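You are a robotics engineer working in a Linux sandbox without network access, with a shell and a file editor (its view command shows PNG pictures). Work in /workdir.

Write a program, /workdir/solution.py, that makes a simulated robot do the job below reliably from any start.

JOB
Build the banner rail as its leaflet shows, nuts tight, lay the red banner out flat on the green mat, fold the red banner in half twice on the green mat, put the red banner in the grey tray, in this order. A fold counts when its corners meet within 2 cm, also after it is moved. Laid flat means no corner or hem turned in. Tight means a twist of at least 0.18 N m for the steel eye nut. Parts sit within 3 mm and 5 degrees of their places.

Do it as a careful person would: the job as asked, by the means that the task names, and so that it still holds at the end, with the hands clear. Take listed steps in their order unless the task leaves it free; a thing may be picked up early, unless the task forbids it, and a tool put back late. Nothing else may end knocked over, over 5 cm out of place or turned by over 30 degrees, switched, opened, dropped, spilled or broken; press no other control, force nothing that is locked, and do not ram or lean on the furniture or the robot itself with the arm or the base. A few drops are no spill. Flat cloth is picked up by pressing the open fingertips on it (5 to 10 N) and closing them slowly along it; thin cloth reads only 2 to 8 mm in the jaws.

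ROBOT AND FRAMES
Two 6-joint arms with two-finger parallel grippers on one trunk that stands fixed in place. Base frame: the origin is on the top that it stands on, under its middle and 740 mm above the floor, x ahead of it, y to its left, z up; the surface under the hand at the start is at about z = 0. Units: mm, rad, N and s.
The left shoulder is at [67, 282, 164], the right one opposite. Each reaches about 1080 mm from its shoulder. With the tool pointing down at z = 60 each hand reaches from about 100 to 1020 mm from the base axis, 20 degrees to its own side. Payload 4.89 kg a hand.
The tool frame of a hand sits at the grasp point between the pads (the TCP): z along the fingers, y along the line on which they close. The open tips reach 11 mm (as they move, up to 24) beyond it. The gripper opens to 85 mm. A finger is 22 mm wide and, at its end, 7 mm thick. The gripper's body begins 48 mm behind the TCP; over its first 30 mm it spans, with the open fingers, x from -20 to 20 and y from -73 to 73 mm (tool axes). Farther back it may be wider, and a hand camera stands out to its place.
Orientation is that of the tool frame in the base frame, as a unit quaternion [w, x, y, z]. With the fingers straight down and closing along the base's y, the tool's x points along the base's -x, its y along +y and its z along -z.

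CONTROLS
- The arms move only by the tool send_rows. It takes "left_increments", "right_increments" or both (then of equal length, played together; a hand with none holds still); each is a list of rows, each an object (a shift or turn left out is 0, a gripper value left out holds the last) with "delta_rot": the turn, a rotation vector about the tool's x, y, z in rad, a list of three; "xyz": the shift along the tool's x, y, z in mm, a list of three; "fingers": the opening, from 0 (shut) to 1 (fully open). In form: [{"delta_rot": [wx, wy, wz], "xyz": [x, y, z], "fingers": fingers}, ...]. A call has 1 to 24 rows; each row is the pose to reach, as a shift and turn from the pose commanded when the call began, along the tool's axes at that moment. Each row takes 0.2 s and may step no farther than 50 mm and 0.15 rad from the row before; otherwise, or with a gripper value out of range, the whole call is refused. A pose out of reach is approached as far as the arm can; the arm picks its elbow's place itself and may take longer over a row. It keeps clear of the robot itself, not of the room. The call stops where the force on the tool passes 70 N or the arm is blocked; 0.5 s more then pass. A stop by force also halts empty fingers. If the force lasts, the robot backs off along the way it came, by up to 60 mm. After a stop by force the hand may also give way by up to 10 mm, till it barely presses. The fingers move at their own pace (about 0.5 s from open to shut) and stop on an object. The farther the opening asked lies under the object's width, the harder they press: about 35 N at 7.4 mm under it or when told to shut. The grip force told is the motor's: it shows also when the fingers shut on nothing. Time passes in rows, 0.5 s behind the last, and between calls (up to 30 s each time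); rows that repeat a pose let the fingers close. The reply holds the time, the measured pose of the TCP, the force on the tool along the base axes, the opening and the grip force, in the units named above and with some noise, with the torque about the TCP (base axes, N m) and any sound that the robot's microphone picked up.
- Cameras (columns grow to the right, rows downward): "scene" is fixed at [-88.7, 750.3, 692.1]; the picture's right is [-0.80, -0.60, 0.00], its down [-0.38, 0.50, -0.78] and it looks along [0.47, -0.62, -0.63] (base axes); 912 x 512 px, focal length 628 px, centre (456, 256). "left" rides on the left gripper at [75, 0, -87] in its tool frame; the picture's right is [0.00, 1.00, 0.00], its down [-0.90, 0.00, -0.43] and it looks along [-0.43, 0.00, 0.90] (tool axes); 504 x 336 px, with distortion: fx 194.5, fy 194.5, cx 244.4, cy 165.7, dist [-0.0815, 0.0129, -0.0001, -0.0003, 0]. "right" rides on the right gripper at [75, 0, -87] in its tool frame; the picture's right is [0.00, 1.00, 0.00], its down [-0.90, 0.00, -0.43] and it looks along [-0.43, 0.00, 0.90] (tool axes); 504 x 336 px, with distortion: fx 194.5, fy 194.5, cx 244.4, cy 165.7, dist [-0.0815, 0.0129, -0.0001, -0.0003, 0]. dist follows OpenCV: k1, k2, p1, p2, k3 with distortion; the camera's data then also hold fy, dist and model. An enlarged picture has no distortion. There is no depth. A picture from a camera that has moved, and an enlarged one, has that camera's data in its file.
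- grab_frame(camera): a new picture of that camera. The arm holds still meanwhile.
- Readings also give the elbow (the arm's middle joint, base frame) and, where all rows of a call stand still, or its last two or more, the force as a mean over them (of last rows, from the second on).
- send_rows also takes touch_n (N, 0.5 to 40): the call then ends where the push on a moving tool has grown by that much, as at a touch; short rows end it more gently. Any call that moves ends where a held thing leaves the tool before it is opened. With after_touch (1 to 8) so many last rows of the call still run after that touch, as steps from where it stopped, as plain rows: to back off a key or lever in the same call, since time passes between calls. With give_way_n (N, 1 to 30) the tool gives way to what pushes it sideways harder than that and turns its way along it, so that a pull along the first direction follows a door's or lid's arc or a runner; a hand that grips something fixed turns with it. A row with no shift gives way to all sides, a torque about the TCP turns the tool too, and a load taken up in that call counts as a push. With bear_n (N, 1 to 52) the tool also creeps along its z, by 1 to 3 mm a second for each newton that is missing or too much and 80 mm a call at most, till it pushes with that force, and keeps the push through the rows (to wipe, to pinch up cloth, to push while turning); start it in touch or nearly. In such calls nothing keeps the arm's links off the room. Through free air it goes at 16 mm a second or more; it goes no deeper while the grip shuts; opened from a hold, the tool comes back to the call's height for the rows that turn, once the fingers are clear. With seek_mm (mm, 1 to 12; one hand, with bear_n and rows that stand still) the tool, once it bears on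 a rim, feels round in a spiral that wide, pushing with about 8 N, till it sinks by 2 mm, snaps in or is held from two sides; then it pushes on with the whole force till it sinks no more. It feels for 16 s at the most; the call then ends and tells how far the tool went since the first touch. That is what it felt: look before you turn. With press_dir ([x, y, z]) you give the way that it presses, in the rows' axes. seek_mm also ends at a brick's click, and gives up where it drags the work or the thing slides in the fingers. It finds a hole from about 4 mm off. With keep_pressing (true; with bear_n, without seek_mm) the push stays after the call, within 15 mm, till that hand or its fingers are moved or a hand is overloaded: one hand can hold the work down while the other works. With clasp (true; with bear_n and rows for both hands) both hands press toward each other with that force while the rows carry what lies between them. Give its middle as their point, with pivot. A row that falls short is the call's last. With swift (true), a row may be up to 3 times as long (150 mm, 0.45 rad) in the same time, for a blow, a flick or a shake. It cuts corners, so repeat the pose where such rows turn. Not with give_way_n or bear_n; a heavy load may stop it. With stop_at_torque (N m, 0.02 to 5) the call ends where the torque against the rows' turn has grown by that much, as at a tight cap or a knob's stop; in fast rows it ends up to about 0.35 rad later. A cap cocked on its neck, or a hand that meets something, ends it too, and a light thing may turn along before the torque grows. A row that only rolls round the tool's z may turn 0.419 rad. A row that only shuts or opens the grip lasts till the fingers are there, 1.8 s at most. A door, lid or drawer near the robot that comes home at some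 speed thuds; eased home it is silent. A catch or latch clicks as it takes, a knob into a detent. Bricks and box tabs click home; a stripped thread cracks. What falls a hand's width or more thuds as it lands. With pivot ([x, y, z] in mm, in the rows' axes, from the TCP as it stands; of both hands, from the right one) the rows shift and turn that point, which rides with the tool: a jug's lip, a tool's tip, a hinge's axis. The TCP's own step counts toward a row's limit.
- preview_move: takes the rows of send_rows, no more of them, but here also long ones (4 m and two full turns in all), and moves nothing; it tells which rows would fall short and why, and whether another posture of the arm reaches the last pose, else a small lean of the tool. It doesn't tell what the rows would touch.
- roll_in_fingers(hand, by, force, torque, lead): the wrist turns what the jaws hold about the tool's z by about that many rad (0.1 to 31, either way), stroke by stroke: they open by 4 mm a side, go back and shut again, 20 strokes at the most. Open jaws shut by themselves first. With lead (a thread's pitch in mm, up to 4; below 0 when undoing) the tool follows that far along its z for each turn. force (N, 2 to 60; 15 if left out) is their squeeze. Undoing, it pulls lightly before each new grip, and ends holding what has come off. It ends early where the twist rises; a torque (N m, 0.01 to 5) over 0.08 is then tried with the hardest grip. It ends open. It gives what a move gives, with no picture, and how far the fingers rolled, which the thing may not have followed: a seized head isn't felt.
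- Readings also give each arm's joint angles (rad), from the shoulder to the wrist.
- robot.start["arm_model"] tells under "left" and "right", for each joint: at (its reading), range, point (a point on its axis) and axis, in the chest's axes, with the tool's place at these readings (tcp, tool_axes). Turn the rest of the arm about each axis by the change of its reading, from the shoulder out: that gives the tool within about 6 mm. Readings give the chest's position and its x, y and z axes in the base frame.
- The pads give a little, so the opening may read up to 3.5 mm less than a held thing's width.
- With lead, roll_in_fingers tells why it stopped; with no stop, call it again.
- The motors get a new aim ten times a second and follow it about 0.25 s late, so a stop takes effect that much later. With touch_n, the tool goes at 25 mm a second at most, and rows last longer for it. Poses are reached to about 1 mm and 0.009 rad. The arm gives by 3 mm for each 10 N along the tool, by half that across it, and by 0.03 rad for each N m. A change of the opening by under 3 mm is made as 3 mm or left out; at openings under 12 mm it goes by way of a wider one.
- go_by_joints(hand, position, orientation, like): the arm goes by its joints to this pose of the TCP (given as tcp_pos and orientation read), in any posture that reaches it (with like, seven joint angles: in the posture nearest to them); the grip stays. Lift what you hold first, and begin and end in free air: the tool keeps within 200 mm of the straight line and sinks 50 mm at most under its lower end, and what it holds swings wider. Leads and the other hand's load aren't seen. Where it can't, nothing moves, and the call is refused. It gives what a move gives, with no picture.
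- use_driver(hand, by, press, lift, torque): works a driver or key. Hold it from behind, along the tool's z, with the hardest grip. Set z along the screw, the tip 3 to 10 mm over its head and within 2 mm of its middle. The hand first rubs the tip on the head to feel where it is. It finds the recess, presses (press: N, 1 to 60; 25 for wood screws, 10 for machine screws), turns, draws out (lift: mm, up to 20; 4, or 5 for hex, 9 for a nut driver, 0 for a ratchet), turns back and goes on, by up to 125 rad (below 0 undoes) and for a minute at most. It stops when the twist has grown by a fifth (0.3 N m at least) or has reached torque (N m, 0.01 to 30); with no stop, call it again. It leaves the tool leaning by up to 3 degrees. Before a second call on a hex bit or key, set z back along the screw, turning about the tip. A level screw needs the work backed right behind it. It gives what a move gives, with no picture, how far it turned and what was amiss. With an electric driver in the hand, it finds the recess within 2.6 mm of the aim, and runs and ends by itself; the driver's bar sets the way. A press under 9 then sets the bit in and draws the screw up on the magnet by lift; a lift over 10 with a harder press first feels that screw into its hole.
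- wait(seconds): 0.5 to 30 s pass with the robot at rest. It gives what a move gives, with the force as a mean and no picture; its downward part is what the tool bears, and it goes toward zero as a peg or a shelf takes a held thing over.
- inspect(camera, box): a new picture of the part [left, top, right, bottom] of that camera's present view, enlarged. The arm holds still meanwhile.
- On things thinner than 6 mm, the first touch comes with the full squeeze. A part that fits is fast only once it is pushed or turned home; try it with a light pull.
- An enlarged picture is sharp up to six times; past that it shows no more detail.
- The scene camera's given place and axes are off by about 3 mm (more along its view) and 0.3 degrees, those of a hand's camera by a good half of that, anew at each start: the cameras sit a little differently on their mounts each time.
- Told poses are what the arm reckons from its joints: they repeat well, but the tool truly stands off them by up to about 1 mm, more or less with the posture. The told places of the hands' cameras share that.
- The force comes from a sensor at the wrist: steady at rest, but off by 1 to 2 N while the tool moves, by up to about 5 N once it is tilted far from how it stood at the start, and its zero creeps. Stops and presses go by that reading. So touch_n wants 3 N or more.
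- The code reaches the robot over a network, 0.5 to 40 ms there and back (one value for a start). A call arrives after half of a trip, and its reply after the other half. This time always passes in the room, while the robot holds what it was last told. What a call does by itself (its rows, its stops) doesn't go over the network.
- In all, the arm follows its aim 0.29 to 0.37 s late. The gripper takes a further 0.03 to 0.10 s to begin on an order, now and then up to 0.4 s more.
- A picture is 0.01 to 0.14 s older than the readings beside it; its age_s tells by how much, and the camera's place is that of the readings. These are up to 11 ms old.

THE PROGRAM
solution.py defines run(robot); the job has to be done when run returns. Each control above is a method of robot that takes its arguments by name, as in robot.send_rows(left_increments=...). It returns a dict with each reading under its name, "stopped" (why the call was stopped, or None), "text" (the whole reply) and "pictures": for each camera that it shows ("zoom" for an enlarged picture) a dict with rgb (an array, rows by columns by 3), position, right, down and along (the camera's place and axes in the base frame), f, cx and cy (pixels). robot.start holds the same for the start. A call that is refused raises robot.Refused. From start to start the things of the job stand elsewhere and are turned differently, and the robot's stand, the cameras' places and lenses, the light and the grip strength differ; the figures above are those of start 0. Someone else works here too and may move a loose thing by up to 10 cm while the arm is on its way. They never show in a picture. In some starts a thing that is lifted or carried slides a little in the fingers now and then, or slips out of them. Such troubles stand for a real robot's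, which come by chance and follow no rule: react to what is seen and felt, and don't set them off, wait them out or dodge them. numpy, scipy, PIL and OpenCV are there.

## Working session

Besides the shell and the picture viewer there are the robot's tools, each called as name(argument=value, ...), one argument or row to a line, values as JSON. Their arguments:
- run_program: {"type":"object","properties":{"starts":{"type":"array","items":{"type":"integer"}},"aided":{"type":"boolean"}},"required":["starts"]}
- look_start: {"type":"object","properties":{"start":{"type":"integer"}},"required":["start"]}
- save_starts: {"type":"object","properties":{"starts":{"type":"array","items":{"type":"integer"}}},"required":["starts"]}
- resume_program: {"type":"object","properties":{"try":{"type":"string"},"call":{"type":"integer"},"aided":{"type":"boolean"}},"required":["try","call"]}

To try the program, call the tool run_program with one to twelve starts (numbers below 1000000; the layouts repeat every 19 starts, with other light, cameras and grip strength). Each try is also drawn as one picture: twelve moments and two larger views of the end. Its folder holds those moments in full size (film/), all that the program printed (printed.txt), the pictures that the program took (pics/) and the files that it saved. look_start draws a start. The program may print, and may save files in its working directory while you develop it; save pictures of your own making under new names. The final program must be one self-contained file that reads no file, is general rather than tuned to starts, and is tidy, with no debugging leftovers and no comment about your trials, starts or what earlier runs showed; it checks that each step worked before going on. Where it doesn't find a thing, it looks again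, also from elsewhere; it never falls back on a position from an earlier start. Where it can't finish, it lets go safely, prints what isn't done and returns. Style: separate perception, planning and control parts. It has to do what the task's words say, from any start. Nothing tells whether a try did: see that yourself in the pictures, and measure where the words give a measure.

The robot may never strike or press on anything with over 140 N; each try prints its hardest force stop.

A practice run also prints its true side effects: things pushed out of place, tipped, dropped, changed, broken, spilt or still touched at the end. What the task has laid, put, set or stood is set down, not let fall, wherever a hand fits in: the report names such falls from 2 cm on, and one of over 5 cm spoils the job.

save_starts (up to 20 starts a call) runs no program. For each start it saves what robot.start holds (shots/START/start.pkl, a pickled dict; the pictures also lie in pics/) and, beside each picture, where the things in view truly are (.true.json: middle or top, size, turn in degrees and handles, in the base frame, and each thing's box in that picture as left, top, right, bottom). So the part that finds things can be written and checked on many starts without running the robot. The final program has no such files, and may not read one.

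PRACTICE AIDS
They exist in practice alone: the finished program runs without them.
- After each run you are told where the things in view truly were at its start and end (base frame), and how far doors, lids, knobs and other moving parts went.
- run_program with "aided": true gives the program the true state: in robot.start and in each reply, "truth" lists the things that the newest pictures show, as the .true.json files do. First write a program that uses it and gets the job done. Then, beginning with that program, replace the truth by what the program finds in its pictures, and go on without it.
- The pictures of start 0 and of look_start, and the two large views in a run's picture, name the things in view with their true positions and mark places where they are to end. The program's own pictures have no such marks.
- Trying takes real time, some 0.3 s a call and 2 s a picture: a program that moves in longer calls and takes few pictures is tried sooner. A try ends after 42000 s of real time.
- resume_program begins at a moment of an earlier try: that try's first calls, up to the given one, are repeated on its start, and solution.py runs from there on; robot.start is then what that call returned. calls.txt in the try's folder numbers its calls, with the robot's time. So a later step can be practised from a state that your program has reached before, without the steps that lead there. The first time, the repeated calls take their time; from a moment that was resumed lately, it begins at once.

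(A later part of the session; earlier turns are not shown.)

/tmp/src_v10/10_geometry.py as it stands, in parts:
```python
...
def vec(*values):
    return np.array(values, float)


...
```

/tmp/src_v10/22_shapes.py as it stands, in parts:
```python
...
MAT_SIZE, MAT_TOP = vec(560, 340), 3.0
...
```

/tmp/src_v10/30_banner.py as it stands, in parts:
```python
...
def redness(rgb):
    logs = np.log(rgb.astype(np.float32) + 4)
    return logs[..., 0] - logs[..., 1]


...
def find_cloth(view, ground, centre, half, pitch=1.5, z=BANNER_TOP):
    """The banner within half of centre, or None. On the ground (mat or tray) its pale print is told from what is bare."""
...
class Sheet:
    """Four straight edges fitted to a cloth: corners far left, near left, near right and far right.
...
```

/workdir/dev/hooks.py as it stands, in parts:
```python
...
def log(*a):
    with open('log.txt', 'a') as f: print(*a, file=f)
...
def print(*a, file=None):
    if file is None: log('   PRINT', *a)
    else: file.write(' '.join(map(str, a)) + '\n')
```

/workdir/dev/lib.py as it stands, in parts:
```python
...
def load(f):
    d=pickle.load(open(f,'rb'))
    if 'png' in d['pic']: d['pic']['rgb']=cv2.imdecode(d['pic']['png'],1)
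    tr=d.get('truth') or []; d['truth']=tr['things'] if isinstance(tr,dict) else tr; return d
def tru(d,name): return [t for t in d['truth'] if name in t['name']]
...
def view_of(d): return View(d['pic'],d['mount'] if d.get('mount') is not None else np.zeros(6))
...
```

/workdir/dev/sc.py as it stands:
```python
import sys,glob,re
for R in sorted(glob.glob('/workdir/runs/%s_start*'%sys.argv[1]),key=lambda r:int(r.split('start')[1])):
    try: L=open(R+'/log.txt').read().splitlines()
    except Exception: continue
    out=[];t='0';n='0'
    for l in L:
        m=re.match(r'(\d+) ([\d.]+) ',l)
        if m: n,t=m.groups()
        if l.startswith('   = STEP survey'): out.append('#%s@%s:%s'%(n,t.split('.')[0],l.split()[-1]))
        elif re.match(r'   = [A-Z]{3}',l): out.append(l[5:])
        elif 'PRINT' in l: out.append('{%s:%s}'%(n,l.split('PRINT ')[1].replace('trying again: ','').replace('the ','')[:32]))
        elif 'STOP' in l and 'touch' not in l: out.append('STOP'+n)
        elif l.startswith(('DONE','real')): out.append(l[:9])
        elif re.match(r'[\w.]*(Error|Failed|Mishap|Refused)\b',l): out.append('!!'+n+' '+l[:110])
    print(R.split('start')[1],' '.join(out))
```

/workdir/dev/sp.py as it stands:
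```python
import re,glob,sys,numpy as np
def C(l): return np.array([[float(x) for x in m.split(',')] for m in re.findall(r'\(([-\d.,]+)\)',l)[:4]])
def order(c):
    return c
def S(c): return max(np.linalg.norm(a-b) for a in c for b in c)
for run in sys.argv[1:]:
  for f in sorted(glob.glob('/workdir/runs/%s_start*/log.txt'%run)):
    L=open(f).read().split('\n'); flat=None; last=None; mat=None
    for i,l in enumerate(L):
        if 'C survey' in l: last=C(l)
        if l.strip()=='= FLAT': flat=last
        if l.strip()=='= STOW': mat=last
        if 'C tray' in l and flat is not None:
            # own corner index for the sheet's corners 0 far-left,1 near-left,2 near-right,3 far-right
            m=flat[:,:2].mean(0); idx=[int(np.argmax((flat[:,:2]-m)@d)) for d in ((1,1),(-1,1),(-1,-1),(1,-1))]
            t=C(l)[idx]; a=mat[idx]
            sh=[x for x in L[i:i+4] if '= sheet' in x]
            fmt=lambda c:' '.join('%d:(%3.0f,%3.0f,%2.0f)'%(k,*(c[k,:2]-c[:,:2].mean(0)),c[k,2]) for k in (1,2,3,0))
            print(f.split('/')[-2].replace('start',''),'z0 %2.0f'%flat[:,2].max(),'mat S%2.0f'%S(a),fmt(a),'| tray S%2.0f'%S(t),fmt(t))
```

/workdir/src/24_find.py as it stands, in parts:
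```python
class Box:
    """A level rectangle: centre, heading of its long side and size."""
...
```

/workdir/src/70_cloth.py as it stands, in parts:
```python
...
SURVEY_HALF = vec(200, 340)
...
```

```bash
cd /workdir && python dev/sc.py 074 | sed 's/STOP[0-9]* //g' | cut -c1-600; python dev/sp.py 074 | uniq | cut -c1-200; python dev/ts.py 074 072 2>&1 | cut -c1-170
```

```text
342 VAR0 #5@3:0.23/o0.24 COR OPP NXT0 #40@60:0.99/o0.97 WIP #51@76:1.00/o0.97 STR #58@85:1.02/o1.00 FLAT FOLD2 #84@130:0.27/S13 STOW WID4.5 END/S15 STOWED1 DONE real 618.
343 VAR1 #5@3:0.24/o0.23 COR OPP NXT0 #40@62:1.00/o0.99 WIP #51@80:1.01/o0.99 STR #58@89:1.03/o0.99 FLAT FOLD2 #84@137:0.27/S16 STOW WID6.1 END/S10 STOWED1 DONE real 693.
344 VAR2 #5@4:0.21/o0.21 COR OPP NONXT #35@51:0.46/o0.45 COR OPP NXT0 #70@112:0.63/o0.64 HEM+1 #84@135:0.91/o0.88 COR OPP NXT0 #119@196:0.98/o0.95 WIP #130@213:0.98/o0.96 STR #137@221:1.02/o0.99 SCR #148@239:1.02/o1.00 PLA #155@248:1.02/o1.00 FLAT FOLD2 #181@301:0.27/S15 STOW WID43.5 !!197 SystemError: dev time limit real 1099
345 VAR0 #5@3:0.25/o0.25 COR OPP NXT0 #40@65:0.94/o0.91 HEM+1 #52@86:0.92/o0.89 HEM-1 #65@109:0.98/o0.94 WIP #76@126:1.00/o0.97 STR #83@135:1.00/o0.96 STR #90@145:1.01/o0.98 FLAT {105:first fold is not even} #112@182:0.41/P60 COR OPP NXT0 #147@241:0.97/o0.93 WIP #158@259:1.03/o0.97 PLA #165@267:1.03/o0.99 STR #172@276:1.03/o0.98 SCR #186@294:1.03/o1.00 PLA #196@305:1.03/o1.00 PLA #206@316:1.03/o1.00 !!215 SystemError: dev time limit real 963.
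346 VAR1 #5@3:0.32/o0.33 COR OPP NXT0 #40@62:0.98/o0.97 WIP #51@81:0.99/o0.98 PLA #58@90:0.98/o0.97 HEM+1 #71@113:0.99/o0.98 WIP #82@131:1.01/o0.99 STR #89@139:1.01/o1.00 SCR #103@157:1.00/o1.00 PLA #110@166:1.02/o1.00 PLA #117@174:1.01/o1.00 FLAT FOLD2 #143@223:0.27/S22 STOW WID4.9 END/S19 STOWED1 DONE real 793.
347 VAR2 #5@3:0.21/o0.21 COR OPP NONXT #43@64:0.52/o0.52 COR OPP NXT0 #81@130:0.89/o0.89 COR OPP NXT0 #116@192:0.94/o0.95 HEM+1 #129@215:0.95/o0.95 WIP #140@234:0.95/o0.95 STR #147@243:0.99/o1.00 FLAT FOLD2 #173@295:0.26/S20 STOW WID4.5 !!189 SystemError: dev time limit real 1192
348 VAR0 #5@3:0.23/o0.23 COR OPP NXT0 #40@64:1.02/o1.00 WIP #51@82:1.02/o1.00 FLAT FOLD2 #77@131:0.27/S12 STOW WID5.2 END/S9 STOWED1 DONE real 670.
349 VAR1 #5@5:0.22/o0.23 COR OPP NXT0 #40@63:0.50/o0.51 COR OPP NONXT #68@111:0.61/o0.59 COR OPP NXT0 #103@170:0.98/o0.96 WIP #114@186:0.98/o0.97 STR #121@195:1.01/o0.99 FLAT FOLD2 #147@246:0.26/S14 STOW WID4.3 END/S15 STOWED0 #170@290:0.23/S15 COR OPP !!193 SystemError: dev time limit real 1174
350 VAR2 #8@5:0.24/o0.25 COR OPP NXT0 #43@64:0.96/o0.95 WIP #54@81:0.96/o0.95 STR #61@89:0.99/o0.99 SCR #72@107:1.01/o1.00 FLAT FOLD2 #98@155:0.27/S13 STOW WID4.3 END/S17 STOWED1 DONE real 702.
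351 VAR0 #5@3:0.22/o0.22 {14:fingers did not get banner} #18@20:0.23/o0.23 COR OPP NONXT #45@65:0.57/o0.57 COR OPP NONXT #75@112:0.61/o0.58 COR OPP NXT0 #120@184:0.98/o0.96 WIP #131@200:0.99/o0.97 STR #138@209:1.02/o0.98 FLAT FOLD2 #164@260:0.27/S13 STOW WID4.5 END/S21 STOWED1 DONE real 1043
352 VAR1 #5@3:0.21/o0.22 COR OPP NONXT #36@50:0.62/o0.60 COR OPP NONXT #64@98:0.64/o0.61 HEM-1 #77@120:0.99/o0.97 WIP #88@137:0.99/o0.97 STR #95@146:1.02/o0.99 FLAT {110:first fold is not even} #117@178:0.45/P11 COR OPP NONXT #145@224:0.60/o0.59 COR OPP NXT0 #182@285:0.88/o0.86 COR OPP !!211 SystemError: dev time limit real 1134
353 VAR2 #5@4:0.21/o0.21 COR OPP NONXT #32@49:0.62/o0.59 COR OPP NXT0 #67@108:0.92/o0.89 COR OPP NXT0 #102@168:0.96/o0.93 HEM+1 #115@191:0.95/o0.92 WIP #126@210:0.97/o0.94 STR #133@219:1.02/o1.00 EAR HEM+1 #151@243:0.96/o0.93 WIP #162@261:0.97/o0.93 STR #170@272:1.00/o0.97 PLA #177@281:1.00/o0.96 STR #184@290:1.03/o0.98 STR #191@298:1.03/o0.98 FLAT FOLD2 !!208 SystemError: dev time limit real 989.
074_342 z0 11 mat S13 1:(  2, -1, 4) 2:( -0, -1, 7) 3:( -5,  6, 7) 0:(  4, -3, 9) | tray S15 1:( -3, -6, 5) 2:(  5,  2, 8) 3:( -7, -2, 8) 0:(  4,  6,10)
074_343 z0  4 mat S16 1:(  2,  0, 4) 2:( -2, -1, 6) 3:( -5,  7,10) 0:(  4, -6,11) | tray S10 1:(  1, -1, 5) 2:(  1, -2, 7) 3:( -5, -2,13) 0:(  2,  4,12)
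074_346 z0  6 mat S22 1:(  0, -0, 6) 2:(  0, -2, 8) 3:( -7, 10,17) 0:(  6, -8,13) | tray S19 1:(  3, -1, 9) 2:(  4,  1,10) 3:( -9, -7,20) 0:(  3,  7,15)
074_348 z0  4 mat S12 1:(  4,  1, 4) 2:( -2,  1, 6) 3:( -4,  3, 6) 0:(  3, -6, 9) | tray S 9 1:(  0,  2, 5) 2:( -0, -2, 7) 3:( -4, -2, 8) 0:(  4,  4,10)
074_349 z0  7 mat S14 1:(  4, -0, 4) 2:( -2,  1, 4) 3:( -6,  5,12) 0:(  4, -5,11) | tray S15 1:(  1,  8, 5) 2:(  2, -2, 5) 3:( -3, -5,12) 0:(  1, -0,13)
074_350 z0  6 mat S13 1:(  1, -2, 7) 2:( -1,  2, 8) 3:( -4,  4, 9) 0:(  5, -4, 9) | tray S17 1:( -0, -3, 8) 2:( -0, -4,10) 3:( -4, -3,11) 0:(  5, 11,11)
074_351 z0  6 mat S13 1:( -2, -1, 4) 2:( -2, -1, 9) 3:( -4,  5,12) 0:(  8, -2,12) | tray S21 1:( -0, -8, 5) 2:(  2, -3, 8) 3:( -4,  1,16) 0:(  2, 11,13)
074_start342 mat  S13 S2 13 est 10 top err [-1. -0.] juts [3. 9.] true [-0.  9.] z [9. 4. 7. 7.]
074_start342 tray S15 S2 14 est 13 top err [ 4. -3.] juts [ 3. 13.] true [ 2. 13.] z [10.  5.  8.  8.]
074_start343 mat  S16 S2 16 est 7 top err [-3. -1.] juts [4. 6.] true [6. 7.] z [11.  4.  6. 10.]
074_start343 tray S10 S2 9 est 8 top err [3. 0.] juts [4. 7.] true [-0.  7.] z [12.  5.  7. 13.]
074_start344 mat  S15 S2 15 est 8 top err [-1. -2.] juts [2. 8.] true [-0.  9.] z [10.  7. 10.  9.]
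074_start346 mat  S22 S2 21 est 13 top err [-2.  3.] juts [ 4. 12.] true [6. 7.] z [13.  6.  8. 17.]
074_start346 tray S19 S2 18 est 12 top err [ 3. -1.] juts [ 3. 12.] true [-0. 11.] z [15.  9. 10. 20.]
074_start347 mat  S20 no border
074_start348 mat  S12 S2 11 est 6 top err [-3. -3.] juts [3. 5.] true [7. 8.] z [9. 4. 6. 6.]
074_start348 tray S9 S2 9 est 7 top err [2. 1.] juts [2. 6.] true [-0.  8.] z [10.  5.  7.  8.]
074_start349 mat  S14 S2 14 est 8 top err [-1. -1.] juts [3. 8.] true [5. 9.] z [ 4. 12. 11.  4.]
074_start349 tray S15 S2 14 est 8 top err [ 4. -3.] juts [6. 6.] true [-0. 13.] z [ 5. 12. 13.  5.]
074_start350 mat  S13 S2 13 est 9 top err [1. 2.] juts [1. 9.] true [-0.  9.] z [9. 7. 8. 9.]
074_start350 tray S17 S2 17 est 13 top err [-1. -1.] juts [ 1. 13.] true [-0. 15.] z [11.  8. 10. 11.]
074_start351 mat  S13 S2 13 est 11 top err [1. 1.] juts [ 2. 11.] true [-0. 12.] z [12.  4.  9. 12.]
074_start351 tray S21 S2 19 est 16 top err [0. 1.] juts [ 4. 16.] true [ 1. 19.] z [13.  5.  8. 16.]
0 8 -5.47410246026833 2.424972937054762
1 7 -4.009570932704425 1.9788130112466775
```

```bash
cd /workdir && cat dev/fe.py; python dev/fe.py 074 | cut -c1-200; grep -n "press" runs/074_start346/log.txt | cut -c1-220 | head -40
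```

```text
import re,glob,sys,numpy as np
def C(l): return np.array([[float(x) for x in m.split(',')] for m in re.findall(r'\(([-\d.,]+)\)',l)[:4]])
for run in sys.argv[1:]:
  for f in sorted(glob.glob('/workdir/runs/%s_start*/log.txt'%run)):
    L=open(f).read().split('\n'); var=[l[5:] for l in L if '= VAR' in l]
    for i,l in enumerate(L):
        if l.strip()=='= FLAT':
            flat=C([x for x in L[:i] if 'C survey' in x][-1]); m=flat[:,:2].mean(0); idx=[int(np.argmax((flat[:,:2]-m)@d)) for d in ((1,1),(-1,1),(-1,-1),(1,-1))]
            laid=[x for x in L[i:] if 'C laid' in x]
            if not laid: continue
            c=C(laid[0])[idx]; F=flat[idx]
            nxt=[x.strip()[2:22] for x in L[i:] if 'FOLD2' in x or 'PRINT' in x][:1]
            print(f.split('/')[-2],var,'idx',idx,'3-0',(c[3]-c[0]).astype(int),'2-1',(c[2]-c[1]).astype(int),'z',F[:,2].astype(int),'mid',m.astype(int),nxt)
074_start342 ['VAR0'] idx [0, 1, 2, 3] 3-0 [-5  0  8] 2-1 [-2  0  4] z [ 4  4  7 11] mid [391 -47] ['FOLD2']
074_start343 ['VAR1'] idx [0, 1, 2, 3] 3-0 [-4 -1  1] 2-1 [-4  0  1] z [4 4 4 4] mid [385 -46] ['FOLD2']
074_start344 ['VAR2'] idx [0, 1, 2, 3] 3-0 [-3  1  2] 2-1 [-4 -2  3] z [4 4 7 4] mid [381 -56] ['FOLD2']
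074_start345 ['VAR0'] idx [0, 1, 2, 3] 3-0 [-25 -27   0] 2-1 [-22   4   4] z [4 4 9 4] mid [ 341 -102] ['INT trying again: th']
074_start346 ['VAR1'] idx [0, 1, 2, 3] 3-0 [-4 -1  1] 2-1 [-1 -2  3] z [4 4 6 4] mid [ 334 -116] ['FOLD2']
074_start347 ['VAR2'] idx [1, 0, 3, 2] 3-0 [0 1 2] 2-1 [9 3 0] z [7 4 4 4] mid [399 -54] ['FOLD2']
074_start348 ['VAR0'] idx [0, 1, 2, 3] 3-0 [-2  0  2] 2-1 [-6 -1  2] z [4 4 4 4] mid [390   1] ['FOLD2']
074_start349 ['VAR1'] idx [2, 3, 0, 1] 3-0 [-8 -5  0] 2-1 [-5  2  1] z [7 7 4 4] mid [387 -44] ['FOLD2']
074_start350 ['VAR2'] idx [0, 1, 2, 3] 3-0 [-6 -1  3] 2-1 [-3  2  1] z [4 4 4 6] mid [344 -90] ['FOLD2']
074_start351 ['VAR0'] idx [0, 1, 2, 3] 3-0 [ 1 -4  1] 2-1 [-1 -2  3] z [6 6 6 4] mid [389 -49] ['FOLD2']
074_start352 ['VAR1'] idx [1, 0, 3, 2] 3-0 [10 -3  0] 2-1 [ 7 -2  1] z [7 4 4 4] mid [390 -69] ['INT trying again: th']
074_start353 ['VAR2'] idx [0, 1, 2, 3] 3-0 [-10  -1  15] 2-1 [-9 -1  3] z [ 6  5  9 17] mid [383 -60] ['FOLD2']
16:10 9.7 press<pinch bear_n=7 r(427.6,-167.8,28.4) F(2.3,-0.3,7.8) T-0.01 j-1.11 w4.3 
30:19 26.0 press<pinch bear_n=7 l(378.3,5.2,28.7) F(-0.6,3.2,9.7) T0.00 j1.09 w5.1 
40:25 38.5 press<unpinch bear_n=5 l(416.2,84.4,28.5) F(0.6,-0.2,0.2) T0.04 j1.09 w44.0 
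50:32 47.0 press<pinch bear_n=7 l(240.0,-111.5,29.1) F(-0.4,2.0,5.5) T0.00 j1.62 w6.8 
60:38 59.8 press<unpinch bear_n=5 l(212.8,84.4,27.9) F(-0.4,0.3,1.5) T0.01 j0.77 w44.3 r(215.7,-290.7,28.9) F(0.6,0.6,1.0) T0.02 j-0.02 w44.3 
70:45 69.2 press<wipe bear_n=8 r(479.0,-312.1,26.9) F(-2.2,-0.1,6.4) T-0.02 j-2.43 w0.0 
74:49 77.7 press<wipe bear_n=8 l(212.8,97.7,31.1) F(0.5,-0.1,4.4) T0.00 j-0.00 w0.0 
86:56 87.3 press<slide bear_n=6 l(230.3,62.8,29.4) F(0.4,2.8,5.8) T-0.01 j-0.79 w30.5 r(221.7,-298.5,29.8) F(0.9,0.4,2.2) T0.00 j-0.04 w30.0 
98:63 96.2 press<pinch bear_n=7 l(428.2,62.3,30.9) F(0.6,3.0,8.5) T-0.01 j0.82 w6.8 r(450.5,-240.2,28.7) F(-0.3,-1.1,10.0) T-0.01 j0.10 w2.4 
107:69 109.2 press<unpinch bear_n=5 l(460.6,84.8,33.2) F(-0.4,0.6,1.4) T-0.02 j0.43 w43.5 r(458.1,-293.9,32.3) F(-0.4,0.2,-0.4) T-0.02 j-0.02 w44.0 
118:76 120.2 press<wipe bear_n=8 r(476.8,-336.8,28.7) F(-1.4,0.7,7.1) T-0.01 j-2.48 w0.0 
122:80 128.6 press<wipe bear_n=8 l(210.4,97.3,29.1) F(1.2,1.0,6.8) T0.04 j-0.04 w0.0 
134:87 137.0 press<slide bear_n=6 l(233.1,56.9,29.3) F(1.4,-0.1,3.7) T0.00 j0.79 w14.0 r(235.2,-320.5,30.5) F(1.0,0.0,3.2) T0.04 j-0.50 w14.0 
146:94 146.3 press<slide bear_n=6 l(161.6,44.8,28.1) F(2.2,0.4,6.4) T-0.02 j0.95 w30.0 r(172.1,-249.1,33.6) F(0.2,-0.2,0.3) T0.00 j0.14 w30.0 
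151:98 153.5 press<slide bear_n=6 l(444.7,44.3,27.9) F(-1.4,0.8,6.6) T-0.01 j0.51 w30.0 r(439.3,-318.3,27.9) F(-1.2,0.5,2.1) T-0.01 j-0.08 w30.0 
166:108 163.9 press<slide bear_n=6 l(220.3,61.9,28.1) F(1.7,-0.9,6.2) T0.01 j0.80 w30.0 r(231.3,-315.2,30.0) F(2.0,-0.6,6.8) T-0.02 j-0.10 w30.5 
178:115 172.0 press<slide bear_n=6 l(219.3,72.6,28.4) F(1.1,-0.3,4.1) T-0.01 j0.77 w30.0 r(227.6,-305.1,31.9) F(-0.2,-0.2,-0.2) T-0.01 j-0.07 w30.0 
199:127 186.6 press<pinch bear_n=7 l(464.1,-110.6,29.3) F(0.9,0.6,6.3) T0.01 j0.71 w2.4 r(203.0,-118.6,29.6) F(-1.2,-0.6,7.6) T-0.01 j0.74 w2.4 
249:150 232.3 press<raise_fold bear_n=7 l(303.0,-43.9,20.1) F(0.5,1.0,1.4) T-0.03 j2.34 w85.3 
```

```bash
cd /workdir && sed -n '128,150p;172,181p' runs/074_start346/log.txt | cut -c1-220; grep -h "press<slide" runs/074_*/log.txt runs/072_*/log.txt | sed 's/press<slide bear_n=6//; s/ T[-0-9.]* j[-0-9.]*//g' | cut -c1-170 | head -60
```

```text
   = STEP survey area 1.01/o0.99
   = sheet sides (435.6,276.8,432.9,272.1) gaps (2.5,15.8,2.6,8.6) dents (8.7,5.2,3.2,4.5) skew 2 (485.4,82.4) (208.6,79.7) (211.5,-353.2) (483.5,-353.2)
   = slide l(236.6,51.5)+(-4.3,5.1) r(230.3,-334.5)+(-8.9,0.0)
84 133.6 come_over<come_down  l(236.3,51.3,102.4) F(0.4,0.3,1.1) T0.01 j0.79 w20.0 r(278.4,-284.1,104.9) F(-0.2,0.4,0.6) T0.06 j-0.43 w20.0 
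85   pic 019_expect_unmoved
86 134.9 come_down<slide  l(236.5,51.6,33.0) F(0.4,1.4,1.0) T0.00 j0.79 w14.0 r(246.2,-318.8,35.1) F(-0.5,0.7,-0.1) T0.09 j-0.50 w14.0 
87 137.0 press<slide bear_n=6 l(233.1,56.9,29.3) F(1.4,-0.1,3.7) T0.00 j0.79 w14.0 r(235.2,-320.5,30.5) F(1.0,0.0,3.2) T0.04 j-0.50 w14.0 
88 138.1 rise<slide  l(232.4,57.8,68.8) F(0.5,0.7,0.8) T0.00 j0.79 w14.0 r(235.3,-320.1,70.7) F(-0.5,0.2,-0.1) T0.05 j-0.50 w14.0 
   = STR
89 139.7 look_over<survey  l(351.4,290.8,279.7) F(0.2,0.9,0.9) T0.00 j-0.02 w44.0 r(298.5,-148.1,369.6) F(-0.1,0.1,-0.2) T0.00 j0.48 w44.0 
90   pic 020_survey
   C survey (485,80,4) (228,63,4) (207,-357,6) (466,-339,4) open 1.0 top 12.0
   = STEP survey area 1.01/o1.00
   = sheet sides (433.9,275.8,438.2,276.2) gaps (1.2,15.9,2.7,11.9) dents (7.2,4.3,1.6,3.0) skew 3 (484.9,79.2) (209.1,83.5) (203.0,-354.7) (479.2,-354.7)
   = slide l(260.9,42.7)+(-100.0,1.5) r(256.8,-250.9)+(-100.0,1.5)
91 141.5 come_over<come_down  l(260.1,43.2,102.4) F(0.5,0.5,1.3) T0.00 j0.76 w30.0 r(309.0,-251.4,105.1) F(0.4,-0.3,0.2) T0.00 j0.09 w30.0 
92   pic 021_expect_unmoved
93 142.8 come_down<slide  l(260.8,42.8,32.1) F(0.1,0.7,1.3) T0.01 j0.76 w30.0 r(272.9,-250.4,34.5) F(0.5,-0.4,0.6) T0.00 j0.10 w30.0 
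94 146.3 press<slide bear_n=6 l(161.6,44.8,28.1) F(2.2,0.4,6.4) T-0.02 j0.95 w30.0 r(172.1,-249.1,33.6) F(0.2,-0.2,0.3) T0.00 j0.14 w30.0 
95 147.3 rise<slide  l(161.3,46.5,69.4) F(0.6,0.8,1.5) T0.00 j0.95 w30.0 r(171.7,-248.4,74.2) F(0.0,-0.1,-0.1) T-0.01 j0.14 w30.0 
   = slide l(339.4,46.5)+(105.0,-1.6) r(334.3,-317.2)+(105.0,-1.6)
96 148.8 come_over<come_down  l(339.8,46.2,102.9) F(0.4,1.4,0.2) T0.03 j0.63 w30.0 r(334.8,-316.8,102.7) F(-0.3,-0.1,-0.2) T-0.01 j-0.11 w30.0 
97 150.1 come_down<slide  l(339.6,47.0,32.7) F(0.8,0.9,1.3) T0.01 j0.63 w30.0 r(334.1,-316.6,32.3) F(-0.5,0.4,0.4) T0.00 j-0.10 w30.0 
   = STEP survey area 1.02/o1.00
   = sheet sides (432.8,275.7,438.7,276.0) gaps (2.4,5.2,3.5,6.7) dents (7.1,4.0,2.5,3.1) skew 3 (465.3,110.9) (190.3,90.6) (224.5,-346.7) (499.2,-320.5)
   = slide l(221.1,64.2)+(-1.9,8.3) r(249.7,-316.8)+(-33.3,11.3)
112 168.4 come_over<come_down  l(220.6,64.3,102.7) F(0.0,0.6,0.6) T0.01 j0.80 w30.0 r(288.1,-316.2,104.1) F(-0.8,-0.1,-0.1) T0.01 j-0.10 w30.0 
113   pic 027_expect_unmoved
114 169.7 come_down<slide  l(221.3,64.1,32.3) F(-0.3,-0.1,1.9) T0.01 j0.78 w30.0 r(261.7,-316.8,34.5) F(0.2,-0.2,0.2) T0.01 j-0.10 w30.0 
115 172.0 press<slide bear_n=6 l(219.3,72.6,28.4) F(1.1,-0.3,4.1) T-0.01 j0.77 w30.0 r(227.6,-305.1,31.9) F(-0.2,-0.2,-0.2) T-0.01 j-0.07 w30.0 
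116 173.0 rise<slide  l(219.0,73.3,68.4) F(0.3,0.4,0.6) T0.00 j0.77 w30.0 r(227.5,-305.1,71.9) F(-0.3,-0.6,-0.8) T-0.04 j-0.07 w30.0 
   = PLA
117 174.8 look_over<survey  l(350.5,290.9,279.4) F(0.1,1.0,1.2) T0.01 j-0.02 w44.0 r(299.3,-148.3,370.1) F(-0.9,-0.5,-0.7) T-0.01 j0.48 w44.0 
56 82.0  l(273.4,151.7,28.7) F(0.3,-3.0,5.2) w14.0 r(274.4,-249.3,29.1) F(2.3,1.3,5.7) w14.0 
56 86.4  l(265.1,152.6,29.0) F(0.8,-2.1,6.0) w14.1 r(274.1,-249.1,29.1) F(-0.5,-0.2,1.5) w14.1 
135 218.7  l(280.3,142.8,29.1) F(0.7,-1.8,6.2) w13.9 r(275.2,-250.8,28.7) F(1.9,-0.2,6.7) w13.9 
142 228.1  l(211.0,129.4,28.1) F(1.7,0.5,6.1) w29.9 r(214.3,-234.8,29.9) F(1.0,-0.3,3.3) w29.9 
146 236.2  l(489.8,131.2,28.0) F(-2.0,0.2,5.4) w29.9 r(487.4,-232.1,28.1) F(-2.3,-0.5,6.1) w29.9 
153 245.1  l(269.5,127.6,28.2) F(1.5,1.4,6.1) w29.9 r(269.6,-253.6,29.0) F(0.8,-0.7,2.5) w29.9 
81 132.6  l(222.3,96.6,28.9) F(1.8,-1.3,5.8) w14.0 r(232.5,-305.4,31.5) F(0.7,1.9,2.5) w14.4 
88 141.6  l(460.7,99.4,29.1) F(0.3,-2.4,5.3) w14.0 r(461.0,-293.2,29.0) F(0.4,-1.9,5.0) w14.0 
163 265.1  l(228.3,65.1,28.4) F(1.5,-0.3,6.3) w30.0 r(228.8,-308.9,33.5) F(1.0,0.0,0.4) w30.0 
170 273.3  l(215.7,71.5,29.5) F(2.1,0.2,4.1) w14.0 r(233.5,-323.2,31.3) F(0.9,0.6,1.8) w14.0 
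177 282.5  l(163.9,54.6,28.1) F(2.2,-0.1,6.4) w30.4 r(204.3,-272.3,46.8) F(0.5,1.0,0.8) w30.0 
181 289.6  l(427.6,72.9,28.0) F(-1.8,-0.6,5.4) w30.4 r(440.5,-288.1,28.0) F(-1.3,0.1,4.7) w30.0 
191 300.7  l(219.0,80.9,28.3) F(0.2,-2.3,5.5) w30.4 r(230.3,-300.4,34.8) F(0.1,0.6,1.0) w30.0 
201 311.7  l(218.3,82.3,28.3) F(0.4,-1.6,5.8) w30.0 r(231.0,-299.8,36.6) F(0.8,0.7,1.0) w30.0 
56 87.3  l(230.3,62.8,29.4) F(0.4,2.8,5.8) w30.5 r(221.7,-298.5,29.8) F(0.9,0.4,2.2) w30.0 
87 137.0  l(233.1,56.9,29.3) F(1.4,-0.1,3.7) w14.0 r(235.2,-320.5,30.5) F(1.0,0.0,3.2) w14.0 
94 146.3  l(161.6,44.8,28.1) F(2.2,0.4,6.4) w30.0 r(172.1,-249.1,33.6) F(0.2,-0.2,0.3) w30.0 
98 153.5  l(444.7,44.3,27.9) F(-1.4,0.8,6.6) w30.0 r(439.3,-318.3,27.9) F(-1.2,0.5,2.1) w30.0 
108 163.9  l(220.3,61.9,28.1) F(1.7,-0.9,6.2) w30.0 r(231.3,-315.2,30.0) F(2.0,-0.6,6.8) w30.5 
115 172.0  l(219.3,72.6,28.4) F(1.1,-0.3,4.1) w30.0 r(227.6,-305.1,31.9) F(-0.2,-0.2,-0.2) w30.0 
145 239.9  l(513.6,157.0,29.1) F(-0.8,-6.4,7.5) w14.0 r(518.9,-239.4,29.1) F(-2.3,3.4,4.3) w14.0 
119 192.3  l(266.7,157.9,28.8) F(0.9,-2.5,5.8) w13.9 r(271.3,-243.4,28.9) F(1.6,0.2,6.2) w13.9 
59 86.8  l(227.4,99.3,29.1) F(0.5,-1.1,5.8) w14.0 r(227.7,-295.1,32.8) F(0.3,0.9,1.0) w14.0 
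66 96.7  l(162.9,83.9,27.6) F(1.3,0.5,5.4) w30.4 r(158.5,-247.6,29.4) F(1.6,1.8,4.7) w30.4 
70 104.4  l(437.7,90.7,27.6) F(-2.6,0.2,6.5) w30.4 r(435.8,-255.0,27.6) F(-2.8,0.8,9.2) w30.4 
136 206.4  l(274.5,153.6,29.1) F(0.2,-2.8,5.2) w14.0 r(273.8,-248.6,28.9) F(1.8,0.7,6.9) w14.0 
93 143.0  l(271.3,132.2,28.6) F(1.2,1.2,5.6) w13.9 r(279.9,-270.7,29.6) F(0.5,1.4,3.8) w13.9 
131 216.0  l(507.7,135.4,30.6) F(0.2,-1.8,1.3) w13.7 r(505.9,-256.6,29.1) F(-0.4,2.8,5.0) w14.1 
167 267.6  l(490.0,152.4,28.6) F(0.5,-2.3,5.1) w14.1 r(250.5,151.2,29.1) F(1.7,-0.3,4.7) w14.5 
175 278.1  l(267.1,132.5,27.9) F(0.0,1.8,8.5) w30.4 r(269.0,-248.6,28.9) F(0.6,2.0,4.3) w30.4 
182 287.1  l(494.3,138.5,28.8) F(-0.5,1.4,4.7) w14.1 r(498.0,-252.9,29.0) F(0.0,1.9,5.1) w14.1 
189 295.8  l(268.8,134.2,28.6) F(0.0,1.5,12.7) w14.1 r(266.9,-249.7,29.8) F(-1.5,-0.9,11.6) w14.5 
```

```bash
cd /workdir && ls runs/074_start345 | head -30; grep -n -E "^(176|177|178|191|201) " runs/074_start345/calls.txt | cut -c1-600; grep -n -B4 -A2 -E "^(177|191|201) " runs/074_start345/log.txt | cut -c1-200; sed -n 1,121p src/10_geometry.py | grep -n -A14 "def reach_margin\|^ARM_BASE\|def tool\|def wrist_roll"
```

```text
001___init__.pkl
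002___init__.pkl
003_go.pkl
004_survey.pkl
005_expect_unmoved.pkl
006_look_from_left.pkl
007_expect_unmoved.pkl
008_look_from_left.pkl
009_expect_unmoved.pkl
010_survey.pkl
011_expect_unmoved.pkl
012_survey.pkl
013_expect_unmoved.pkl
014_survey.pkl
015_expect_unmoved.pkl
016_survey.pkl
017_expect_unmoved.pkl
018_survey.pkl
019_expect_unmoved.pkl
020_survey.pkl
021_find_raised_corner.pkl
022_find_raised_corner.pkl
023_find_raised_corner.pkl
024_find_raised_corner.pkl
025_expect_unmoved.pkl
026_find_flap.pkl
027_survey.pkl
028_expect_unmoved.pkl
029_look_from_left.pkl
030_expect_unmoved.pkl
176:176 279.4 s send_rows
177:177 282.5 s send_rows
178:178 283.6 s send_rows
191:191 300.7 s send_rows
201:201 311.7 s send_rows
285-   = slide l(239.0,57.8)+(-75.9,-4.1) r(250.4,-268.5)+(-75.9,-4.1)
286-174 278.0 come_over<come_down  l(238.7,58.4,102.0) F(-0.2,-0.3,0.1) T0.03 j0.77 w30.0 r(319.0,-268.0,104.7) F(0.9,0.8,0.2) T0.05 j0.04 w30.0 
287-175   pic 040_expect_unmoved
288-176 279.4 come_down<slide  l(238.6,58.0,32.2) F(-0.1,-0.7,0.7) T0.04 j0.77 w30.0 r(272.3,-268.2,34.7) F(2.1,-0.2,1.8) T-0.03 j0.04 w30.0 
289:177 282.5 press<slide bear_n=6 l(163.9,54.6,28.1) F(2.2,-0.1,6.4) T-0.01 j0.93 w30.4 r(204.3,-272.3,46.8) F(0.5,1.0,0.8) T0.06 j0.04 w30.0 
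290-178 283.6 rise<slide  l(163.5,55.9,68.5) F(-0.2,-0.6,-0.3) T0.00 j0.93 w30.0 r(204.0,-272.5,86.8) F(0.9,1.1,1.3) T0.06 j0.04 w30.0 
291-   = slide l(347.1,68.6)+(80.9,4.3) r(359.8,-292.5)+(80.9,4.3)
--
305-   = slide l(218.0,64.0)+(0.9,17.5) r(304.5,-312.4)+(-86.5,11.9)
306-188 296.0 come_over<come_down  l(218.2,64.5,101.6) F(-0.5,-0.3,1.1) T0.02 j0.80 w30.0 r(342.8,-312.3,104.8) F(0.5,0.4,0.6) T0.01 j-0.07 w30.0 
307-189   pic 044_expect_unmoved
308-190 297.4 come_down<slide  l(218.7,64.0,31.9) F(0.2,-0.5,0.3) T0.02 j0.80 w30.0 r(316.7,-312.7,34.6) F(0.4,0.6,0.1) T0.02 j-0.07 w30.0 
309:191 300.7 press<slide bear_n=6 l(219.0,80.9,28.3) F(0.2,-2.3,5.5) T0.00 j0.76 w30.4 r(230.3,-300.4,34.8) F(0.1,0.6,1.0) T0.02 j-0.05 w30.0 
310-192 301.9 rise<slide  l(218.6,81.5,68.4) F(-0.5,-0.2,0.1) T0.00 j0.76 w30.0 r(230.0,-300.2,75.2) F(0.5,1.4,0.9) T0.04 j-0.05 w30.0 
311-   = PLA
--
320-   = slide l(219.7,80.4)+(-1.5,1.9) r(284.8,-302.5)+(-66.5,2.3)
321-198 307.4 come_over<come_down  l(218.8,80.4,102.5) F(0.0,-0.7,0.5) T0.00 j-0.80 w30.0 r(322.8,-302.1,104.5) F(1.0,0.9,0.7) T0.02 j-0.04 w30.0 
322-199   pic 048_expect_unmoved
323-200 308.8 come_down<slide  l(219.3,80.7,32.4) F(0.2,-0.6,0.7) T0.04 j-0.80 w30.0 r(296.9,-302.7,34.4) F(0.7,0.4,1.1) T0.01 j-0.05 w30.0 
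324:201 311.7 press<slide bear_n=6 l(218.3,82.3,28.3) F(0.4,-1.6,5.8) T0.04 j-0.80 w30.0 r(231.0,-299.8,36.6) F(0.8,0.7,1.0) T0.01 j-0.05 w30.0 
325-202 312.8 rise<slide  l(217.8,83.1,69.2) F(-0.3,-0.6,-0.7) T0.01 j-0.80 w30.0 r(230.7,-300.1,76.8) F(1.3,-0.1,0.4) T-0.04 j-0.05 w30.0 
326-   = PLA
67:def tool(yaw=0.0, pitch=0.0):
68-    """Tool axes, fingers down. The camera faces along yaw; pitch > 0 leans the hand that way."""
69-    return turn([0, 0, yaw]) @ turn([0, pitch, 0]) @ TOOL_DOWN
70-
71-
72-def other(hand):
73-    return "right" if hand == "left" else "left"
74-
75-
76-# The arms: base axes, the side on which the wrist is set off, and link lengths.
77:ARM_BASE = {"left": vec(60, 420), "right": vec(60, -420)}
78-WRIST_SIDE = {"left": -1.0, "right": 1.0}
79-WRIST_OFFSET, WRIST_TO_TCP = 133.0, 242.0
80-
81-
82-def finger_reach(opening):
83-    """How far the fingertips stand beyond the TCP."""
84-    return 24.0 - 13.0 * (opening / 85.0) ** 2.5
85-
86-
87-def arm_heading(hand, position, axes=TOOL_DOWN):
88-    """The direction in which the arm's plane points when its hand has this pose."""
89-    wrist = (position - WRIST_TO_TCP * axes[:, 2])[:2] - ARM_BASE[hand]
90-    return heading(wrist) - WRIST_SIDE[hand] * math.asin(min(1.0, WRIST_OFFSET / norm(wrist)))
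91-
--
100:def wrist_roll(hand, position, axes):
101-    return wrap(split_yaw(axes)[0] - arm_heading(hand, position, axes))
102-
103-
104-def swing_path(hand, start, end, count=12):
105-    """Poses between two poses that circle the arm's base and keep the wrist within its range."""
106-    ends = []
107-    for p, r in (start, end):
108-        offset = p[:2] - ARM_BASE[hand]
109-        bearing = wrap(heading(offset) + WRIST_SIDE[hand] * 0.6) - WRIST_SIDE[hand] * 0.6
110-        facing = bearing + wrap(arm_heading(hand, p, r) - bearing)
111-        ends.append(np.r_[bearing, norm(offset), p[2], facing + wrist_roll(hand, p, r), split_yaw(r)[1]])
112-    poses = []
113-    for k in range(1, count + 1):
114-        v = ends[0] + (ends[1] - ends[0]) * k / count
```

```bash
cd /workdir && cat dev/ulib.py; ls dev/s*.py; cat dev/s1.py | head -50
```

```text
def zoomat(eyes,hand,p,r,tag):
    v=eyes.spot(hand,np.array(p,float),r); cv2.imwrite('x_%03d_%s.png'%(CALLN[0],tag),v.rgb[...,::-1])
def setup(robot):
    arms=Arms(robot); eyes=Eyes(arms); scene=Scene(); variants(robot)
    arms.travel({'left':(vec(400,400,330),tool(0)),'right':OVERVIEW},330)
    view=eyes.whole('right'); scene.mat=mat=find_mat([view]); scene.leaflet=arms.leaflet=find_leaflet(view,mat)
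    scene.tray=find_tray(view,beside(mat),vec(260,200)); log('mat',show(mat),'tray',show(scene.tray))
    scene.rail=Box(on_mat(mat,0,335),0,RAIL_SIZE)
    return arms,eyes,scene,BannerJob(arms,eyes,scene)

def hang(job,sheet,pinches):
    self=job.folder; mat=job.scene.mat
    slant, left = (1 if sheet.front else -1), np.clip(mat.local(vec(mat.xy[0], 20))[0], 30, 220)
    return on_mat(mat, -30 * slant, left - 275), on_mat(mat, 20 * slant, left)
LIMIT[0]=5000
def hung(robot,mxy=(372,-100)):
    arms=Arms(robot); scene=Scene(); scene.mat=mat=Box(mxy,math.pi/2,MAT_SIZE)
    job=BannerJob(arms,None,scene); tips={h:job.fingers.tips(h) for h in HANDS}
    mid=(tips['left']+tips['right'])[:2]/2; gap=norm(tips['left']-tips['right'])
    pinches=[Pinch(h,mid+vec(SIDE[h]*gap/2,0),vec(0,1),0,tool(0,0.1*SIDE[h]),50,0) for h in HANDS]
    return arms,scene,job,pinches,mid
def lay1(job,pinches,start,end,course=None,step=30):
    self=job.folder
    stages = [self.held_at(pinches, start + unit(end - start) * ahead, height, tilt)
              for (ahead, height), tilt in zip(course or descent(HALF_HANG, norm(end - start)), (0.35, 0.35, 0.35, 0.6))]
    job.fingers.carry(stages+[self.held_at(pinches, end, 12, 0.6)], step=step); logc('laid')
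    c=corners(); return max(norm(c[0]-c[3]),norm(c[1]-c[2]))>17
def watch(arms,n):
    for k in range(n):
        arms.call('wait',seconds=0.5); arms.call('grab_frame',camera='right'); logc('t%.2f'%arms.state['time_s'])
dev/s1.py
dev/sc.py
dev/sheet.py
dev/sim.py
dev/sp.py
dev/sq.py
dev/st.py
dev/sv.py
dev/sv2.py
def rel(tag):
    c=corners(); log('   R',tag,'S%.0f'%spread(),'c0',f1(c[0]),'3-0',f1(c[3]-c[0]),'2-1',f1(c[2]-c[1]),'0-1',f1(c[0]-c[1]),'top',banner()['top_z'])
def stroke(job,spot,shift,force,opening,yaw,n=3):
    f=job.fingers; axes=stance('right',[spot,spot+shift],yaw,opening,job.scene)
    s=Slide('right',spot,shift,axes,opening)
    f.arms.travel({'right':hovering(s,40)[:2]},60,opening=opening)
    f.arms.follow([{'right':hovering(s,12)}],step=30)
    f.press({'right':[(shift*k/n,None) for k in range(1,n+1)]+[(shift,None)]},force,8.0); rel('down %s F%.0f'%(f1(shift),force))
    f.rise(['right'],30); rel('  up')
def go(robot):
    arms=Arms(robot); eyes=Eyes(arms); scene=Scene(); scene.mat=mat=Box(vec(371,-99.4),math.radians(89.6),MAT_SIZE)
    view=eyes.whole('right'); scene.leaflet=arms.leaflet=find_leaflet(view,mat); job=BannerJob(arms,eyes,scene)
    sheet=Sheet(job.fingers.survey(),mat); P=Packet(sheet); rel('start')
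    for along,inward,da,di,F,w in TESTS:
        c=corners()[0][:2]
        stroke(job,c+along*P.along+inward*P.inward,da*P.along+di*P.inward,F,w,ahead_of(mat))
        zoomat(eyes,'right',at_height(c,6),50,'s')
TESTS=[(28,34,-7,7,5,24),(28,34,7,-7,5,24),(28,34,-10,0,3,24),(28,34,10,0,3,24),(28,34,0,10,3,24),(28,34,0,-10,3,24),(50,60,-7,7,4,24)]
LIMIT[0]=5000
run=guarded(go)
```

```bash
cd /workdir && cat dev/lib.py; cat > dev/fr.py <<'E'
exec(open('/workdir/dev/lib.py').read())
import re
for run in sys.argv[1:]:
  for R in sorted(glob.glob('/workdir/runs/%s_start*'%run)):
    try: L=open(R+'/log.txt').read().split('\n')
    except Exception: continue
    ml=[l for l in L if l.startswith('mat [box')]
    if not ml: continue
    m=re.match(r'mat \[box \(([-\d.]+),([-\d.]+)\) ([-\d.]+)',ml[0]); mat=Box(vec(float(m[1]),float(m[2])),math.radians(float(m[3])),MAT_SIZE)
    out=[]
    for i,l in enumerate(L):
        if 'STEP survey' in l and float(l.split()[4].split('/')[0])>0.88 and len(out)<3:
            name=[x for x in L[:i] if '  pic ' in x][-1].split()[-1]
            d=load(R+'/'+name+'.pkl'); T=np.array(tru(d,'red banner')[0]['own_corners']); v=view_of(d)
            c=find_cloth(v,mat,mat.xy,SURVEY_HALF)
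            s=Sheet(c,mat); reg=c.depths>6
            share=np.mean(c.redness[reg]<np.percentile(c.redness[reg],60)-0.4)
            a,b=T[1,:2]-T[0,:2],T[3,:2]-T[0,:2]
            out.append('%s front%d share%.3f m%.2f tips%s'%('F' if a[0]*b[1]-a[1]*b[0]>0 else 'B',s.front,share,np.percentile(c.redness[c.mask],65)-c.front_redness,''.join('%d'%t.front for t in s.tips)))
    print(R[-12:],' | '.join(out))
E
python dev/fr.py 074 072 064 063 2>&1 | cut -c1-170
```

```text
import glob,pickle,sys,os,time,json
src=''.join(open(f).read() for f in sorted(glob.glob('/workdir/src/*.py')))
exec(compile(src,'src','exec'),globals())
def load(f):
    d=pickle.load(open(f,'rb'))
    if 'png' in d['pic']: d['pic']['rgb']=cv2.imdecode(d['pic']['png'],1)
    tr=d.get('truth') or []; d['truth']=tr['things'] if isinstance(tr,dict) else tr; return d
def tru(d,name): return [t for t in d['truth'] if name in t['name']]
def draw(view,edges,im=None,col=(0,255,0)):
    im=cv2.resize(view.rgb[:,:,::-1],None,fx=2,fy=2,interpolation=cv2.INTER_CUBIC) if im is None else im
    for p in view.project(edges[:,:3]): cv2.circle(im,tuple(int(round(v*2+0.5)) for v in p),1,col,-1)
    return im
def crop(view,im,P,half,size=260):
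    c=view.project(P)*2; w=half*view.scale(P)*2
    return cv2.warpAffine(im,np.array([[size/2/w,0,size/2-c[0]*size/2/w],[0,size/2/w,size/2-c[1]*size/2/w]]),(size,size))
def label(im,t):
    for k,l in enumerate(t.split('\n')): cv2.putText(im,l,(3,13+14*k),0,0.42,(0,255,255),1)
    return im
def sheet(ims,cols,out='/workdir/view/a.png'):
    H=max(i.shape[0] for i in ims); W=max(i.shape[1] for i in ims)
    ims=[np.pad(i,((0,H-i.shape[0]),(0,W-i.shape[1]),(0,0))) for i in ims]
    while len(ims)%cols: ims.append(ims[0]*0)
    cv2.imwrite(out,np.vstack([np.hstack(ims[i:i+cols]) for i in range(0,len(ims),cols)]))
np.set_printoptions(precision=2,suppress=True,linewidth=160)
def alltruth(R):
    T={}
    for f in sorted(glob.glob(R+'/*.pkl')):
        for t in load(f)['truth']: T[(t['name'],tuple(t.get('centre',t.get('top'))))]=t
    return {'truth':list(T.values())}
def rail_of(d): return np.array([t for t in d['truth'] if t['name']=='banner rail'][0]['centre'])
def view_of(d): return View(d['pic'],d['mount'] if d.get('mount') is not None else np.zeros(6))
def loadpng(f):
    p=json.load(open(f[:-4]+'.json')); p['rgb']=cv2.imread(f)[:,:,::-1].copy(); return p
def viewpng(f): return View(loadpng(f),np.zeros(6))
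074_start342 F front1 share0.280 m0.13 tips1111 | F front1 share0.281 m0.12 tips1111 | F front1 share0.276 m0.12 tips1111
074_start343 F front1 share0.233 m0.14 tips1111 | F front1 share0.232 m0.12 tips1111 | F front1 share0.232 m0.12 tips1111
074_start344 F front1 share0.238 m0.17 tips1111 | F front1 share0.228 m0.17 tips1111 | F front1 share0.228 m0.17 tips1111
074_start345 F front1 share0.246 m0.16 tips1111 | F front1 share0.247 m0.16 tips1111 | F front1 share0.249 m0.16 tips1111
074_start346 F front1 share0.315 m0.16 tips1111 | F front1 share0.310 m0.16 tips1111 | F front1 share0.310 m0.17 tips1111
074_start347 B front0 share0.001 m-0.12 tips0000 | B front0 share0.001 m-0.12 tips0000 | B front0 share0.000 m-0.13 tips0000
074_start348 F front1 share0.283 m0.14 tips1111 | F front1 share0.287 m0.15 tips1111
074_start349 F front1 share0.267 m0.15 tips1111 | F front1 share0.266 m0.16 tips1111 | F front1 share0.260 m0.15 tips1111
074_start350 F front1 share0.304 m0.13 tips1111 | F front1 share0.300 m0.12 tips1111 | F front1 share0.301 m0.13 tips1111
074_start351 F front1 share0.280 m0.17 tips1111 | F front1 share0.278 m0.16 tips1111 | F front1 share0.275 m0.16 tips1111
074_start352 B front0 share0.000 m-0.15 tips0000 | B front0 share0.000 m-0.15 tips0000 | B front0 share0.000 m-0.15 tips0000
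074_start353 F front1 share0.305 m0.11 tips1111 | F front1 share0.303 m0.13 tips1111 | F front1 share0.297 m0.12 tips1111
064_start330 B front0 share0.000 m-0.14 tips0000 | B front0 share0.000 m-0.14 tips0000
064_start331 F front1 share0.240 m0.15 tips1111 | F front1 share0.240 m0.13 tips1111 | F front1 share0.239 m0.13 tips1111
064_start332 F front1 share0.241 m0.14 tips1111 | F front1 share0.243 m0.13 tips1111 | F front1 share0.239 m0.14 tips1111
064_start333 F front1 share0.245 m0.17 tips1111 | F front1 share0.240 m0.16 tips1111 | F front1 share0.240 m0.15 tips1111
064_start334 F front1 share0.281 m0.13 tips1111 | F front1 share0.280 m0.14 tips1111 | F front1 share0.278 m0.12 tips1111
064_start335 F front1 share0.265 m0.17 tips1111 | F front1 share0.263 m0.15 tips1111 | F front1 share0.263 m0.16 tips1111
064_start336 F front1 share0.287 m0.11 tips1111 | F front1 share0.288 m0.10 tips1111
064_start337 F front1 share0.279 m0.16 tips1111 | F front1 share0.279 m0.16 tips1111 | F front1 share0.276 m0.16 tips1111
064_start338 F front1 share0.295 m0.13 tips1111 | F front1 share0.293 m0.13 tips1111 | F front1 share0.292 m0.13 tips1111
064_start339 F front1 share0.266 m0.14 tips1111 | F front1 share0.268 m0.14 tips1111
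064_start340 F front1 share0.274 m0.15 tips1111 | F front1 share0.276 m0.14 tips1111 | F front1 share0.277 m0.16 tips1111
064_start341 F front1 share0.246 m0.17 tips1111 | F front1 share0.245 m0.17 tips1111 | F front1 share0.241 m0.19 tips1111
```

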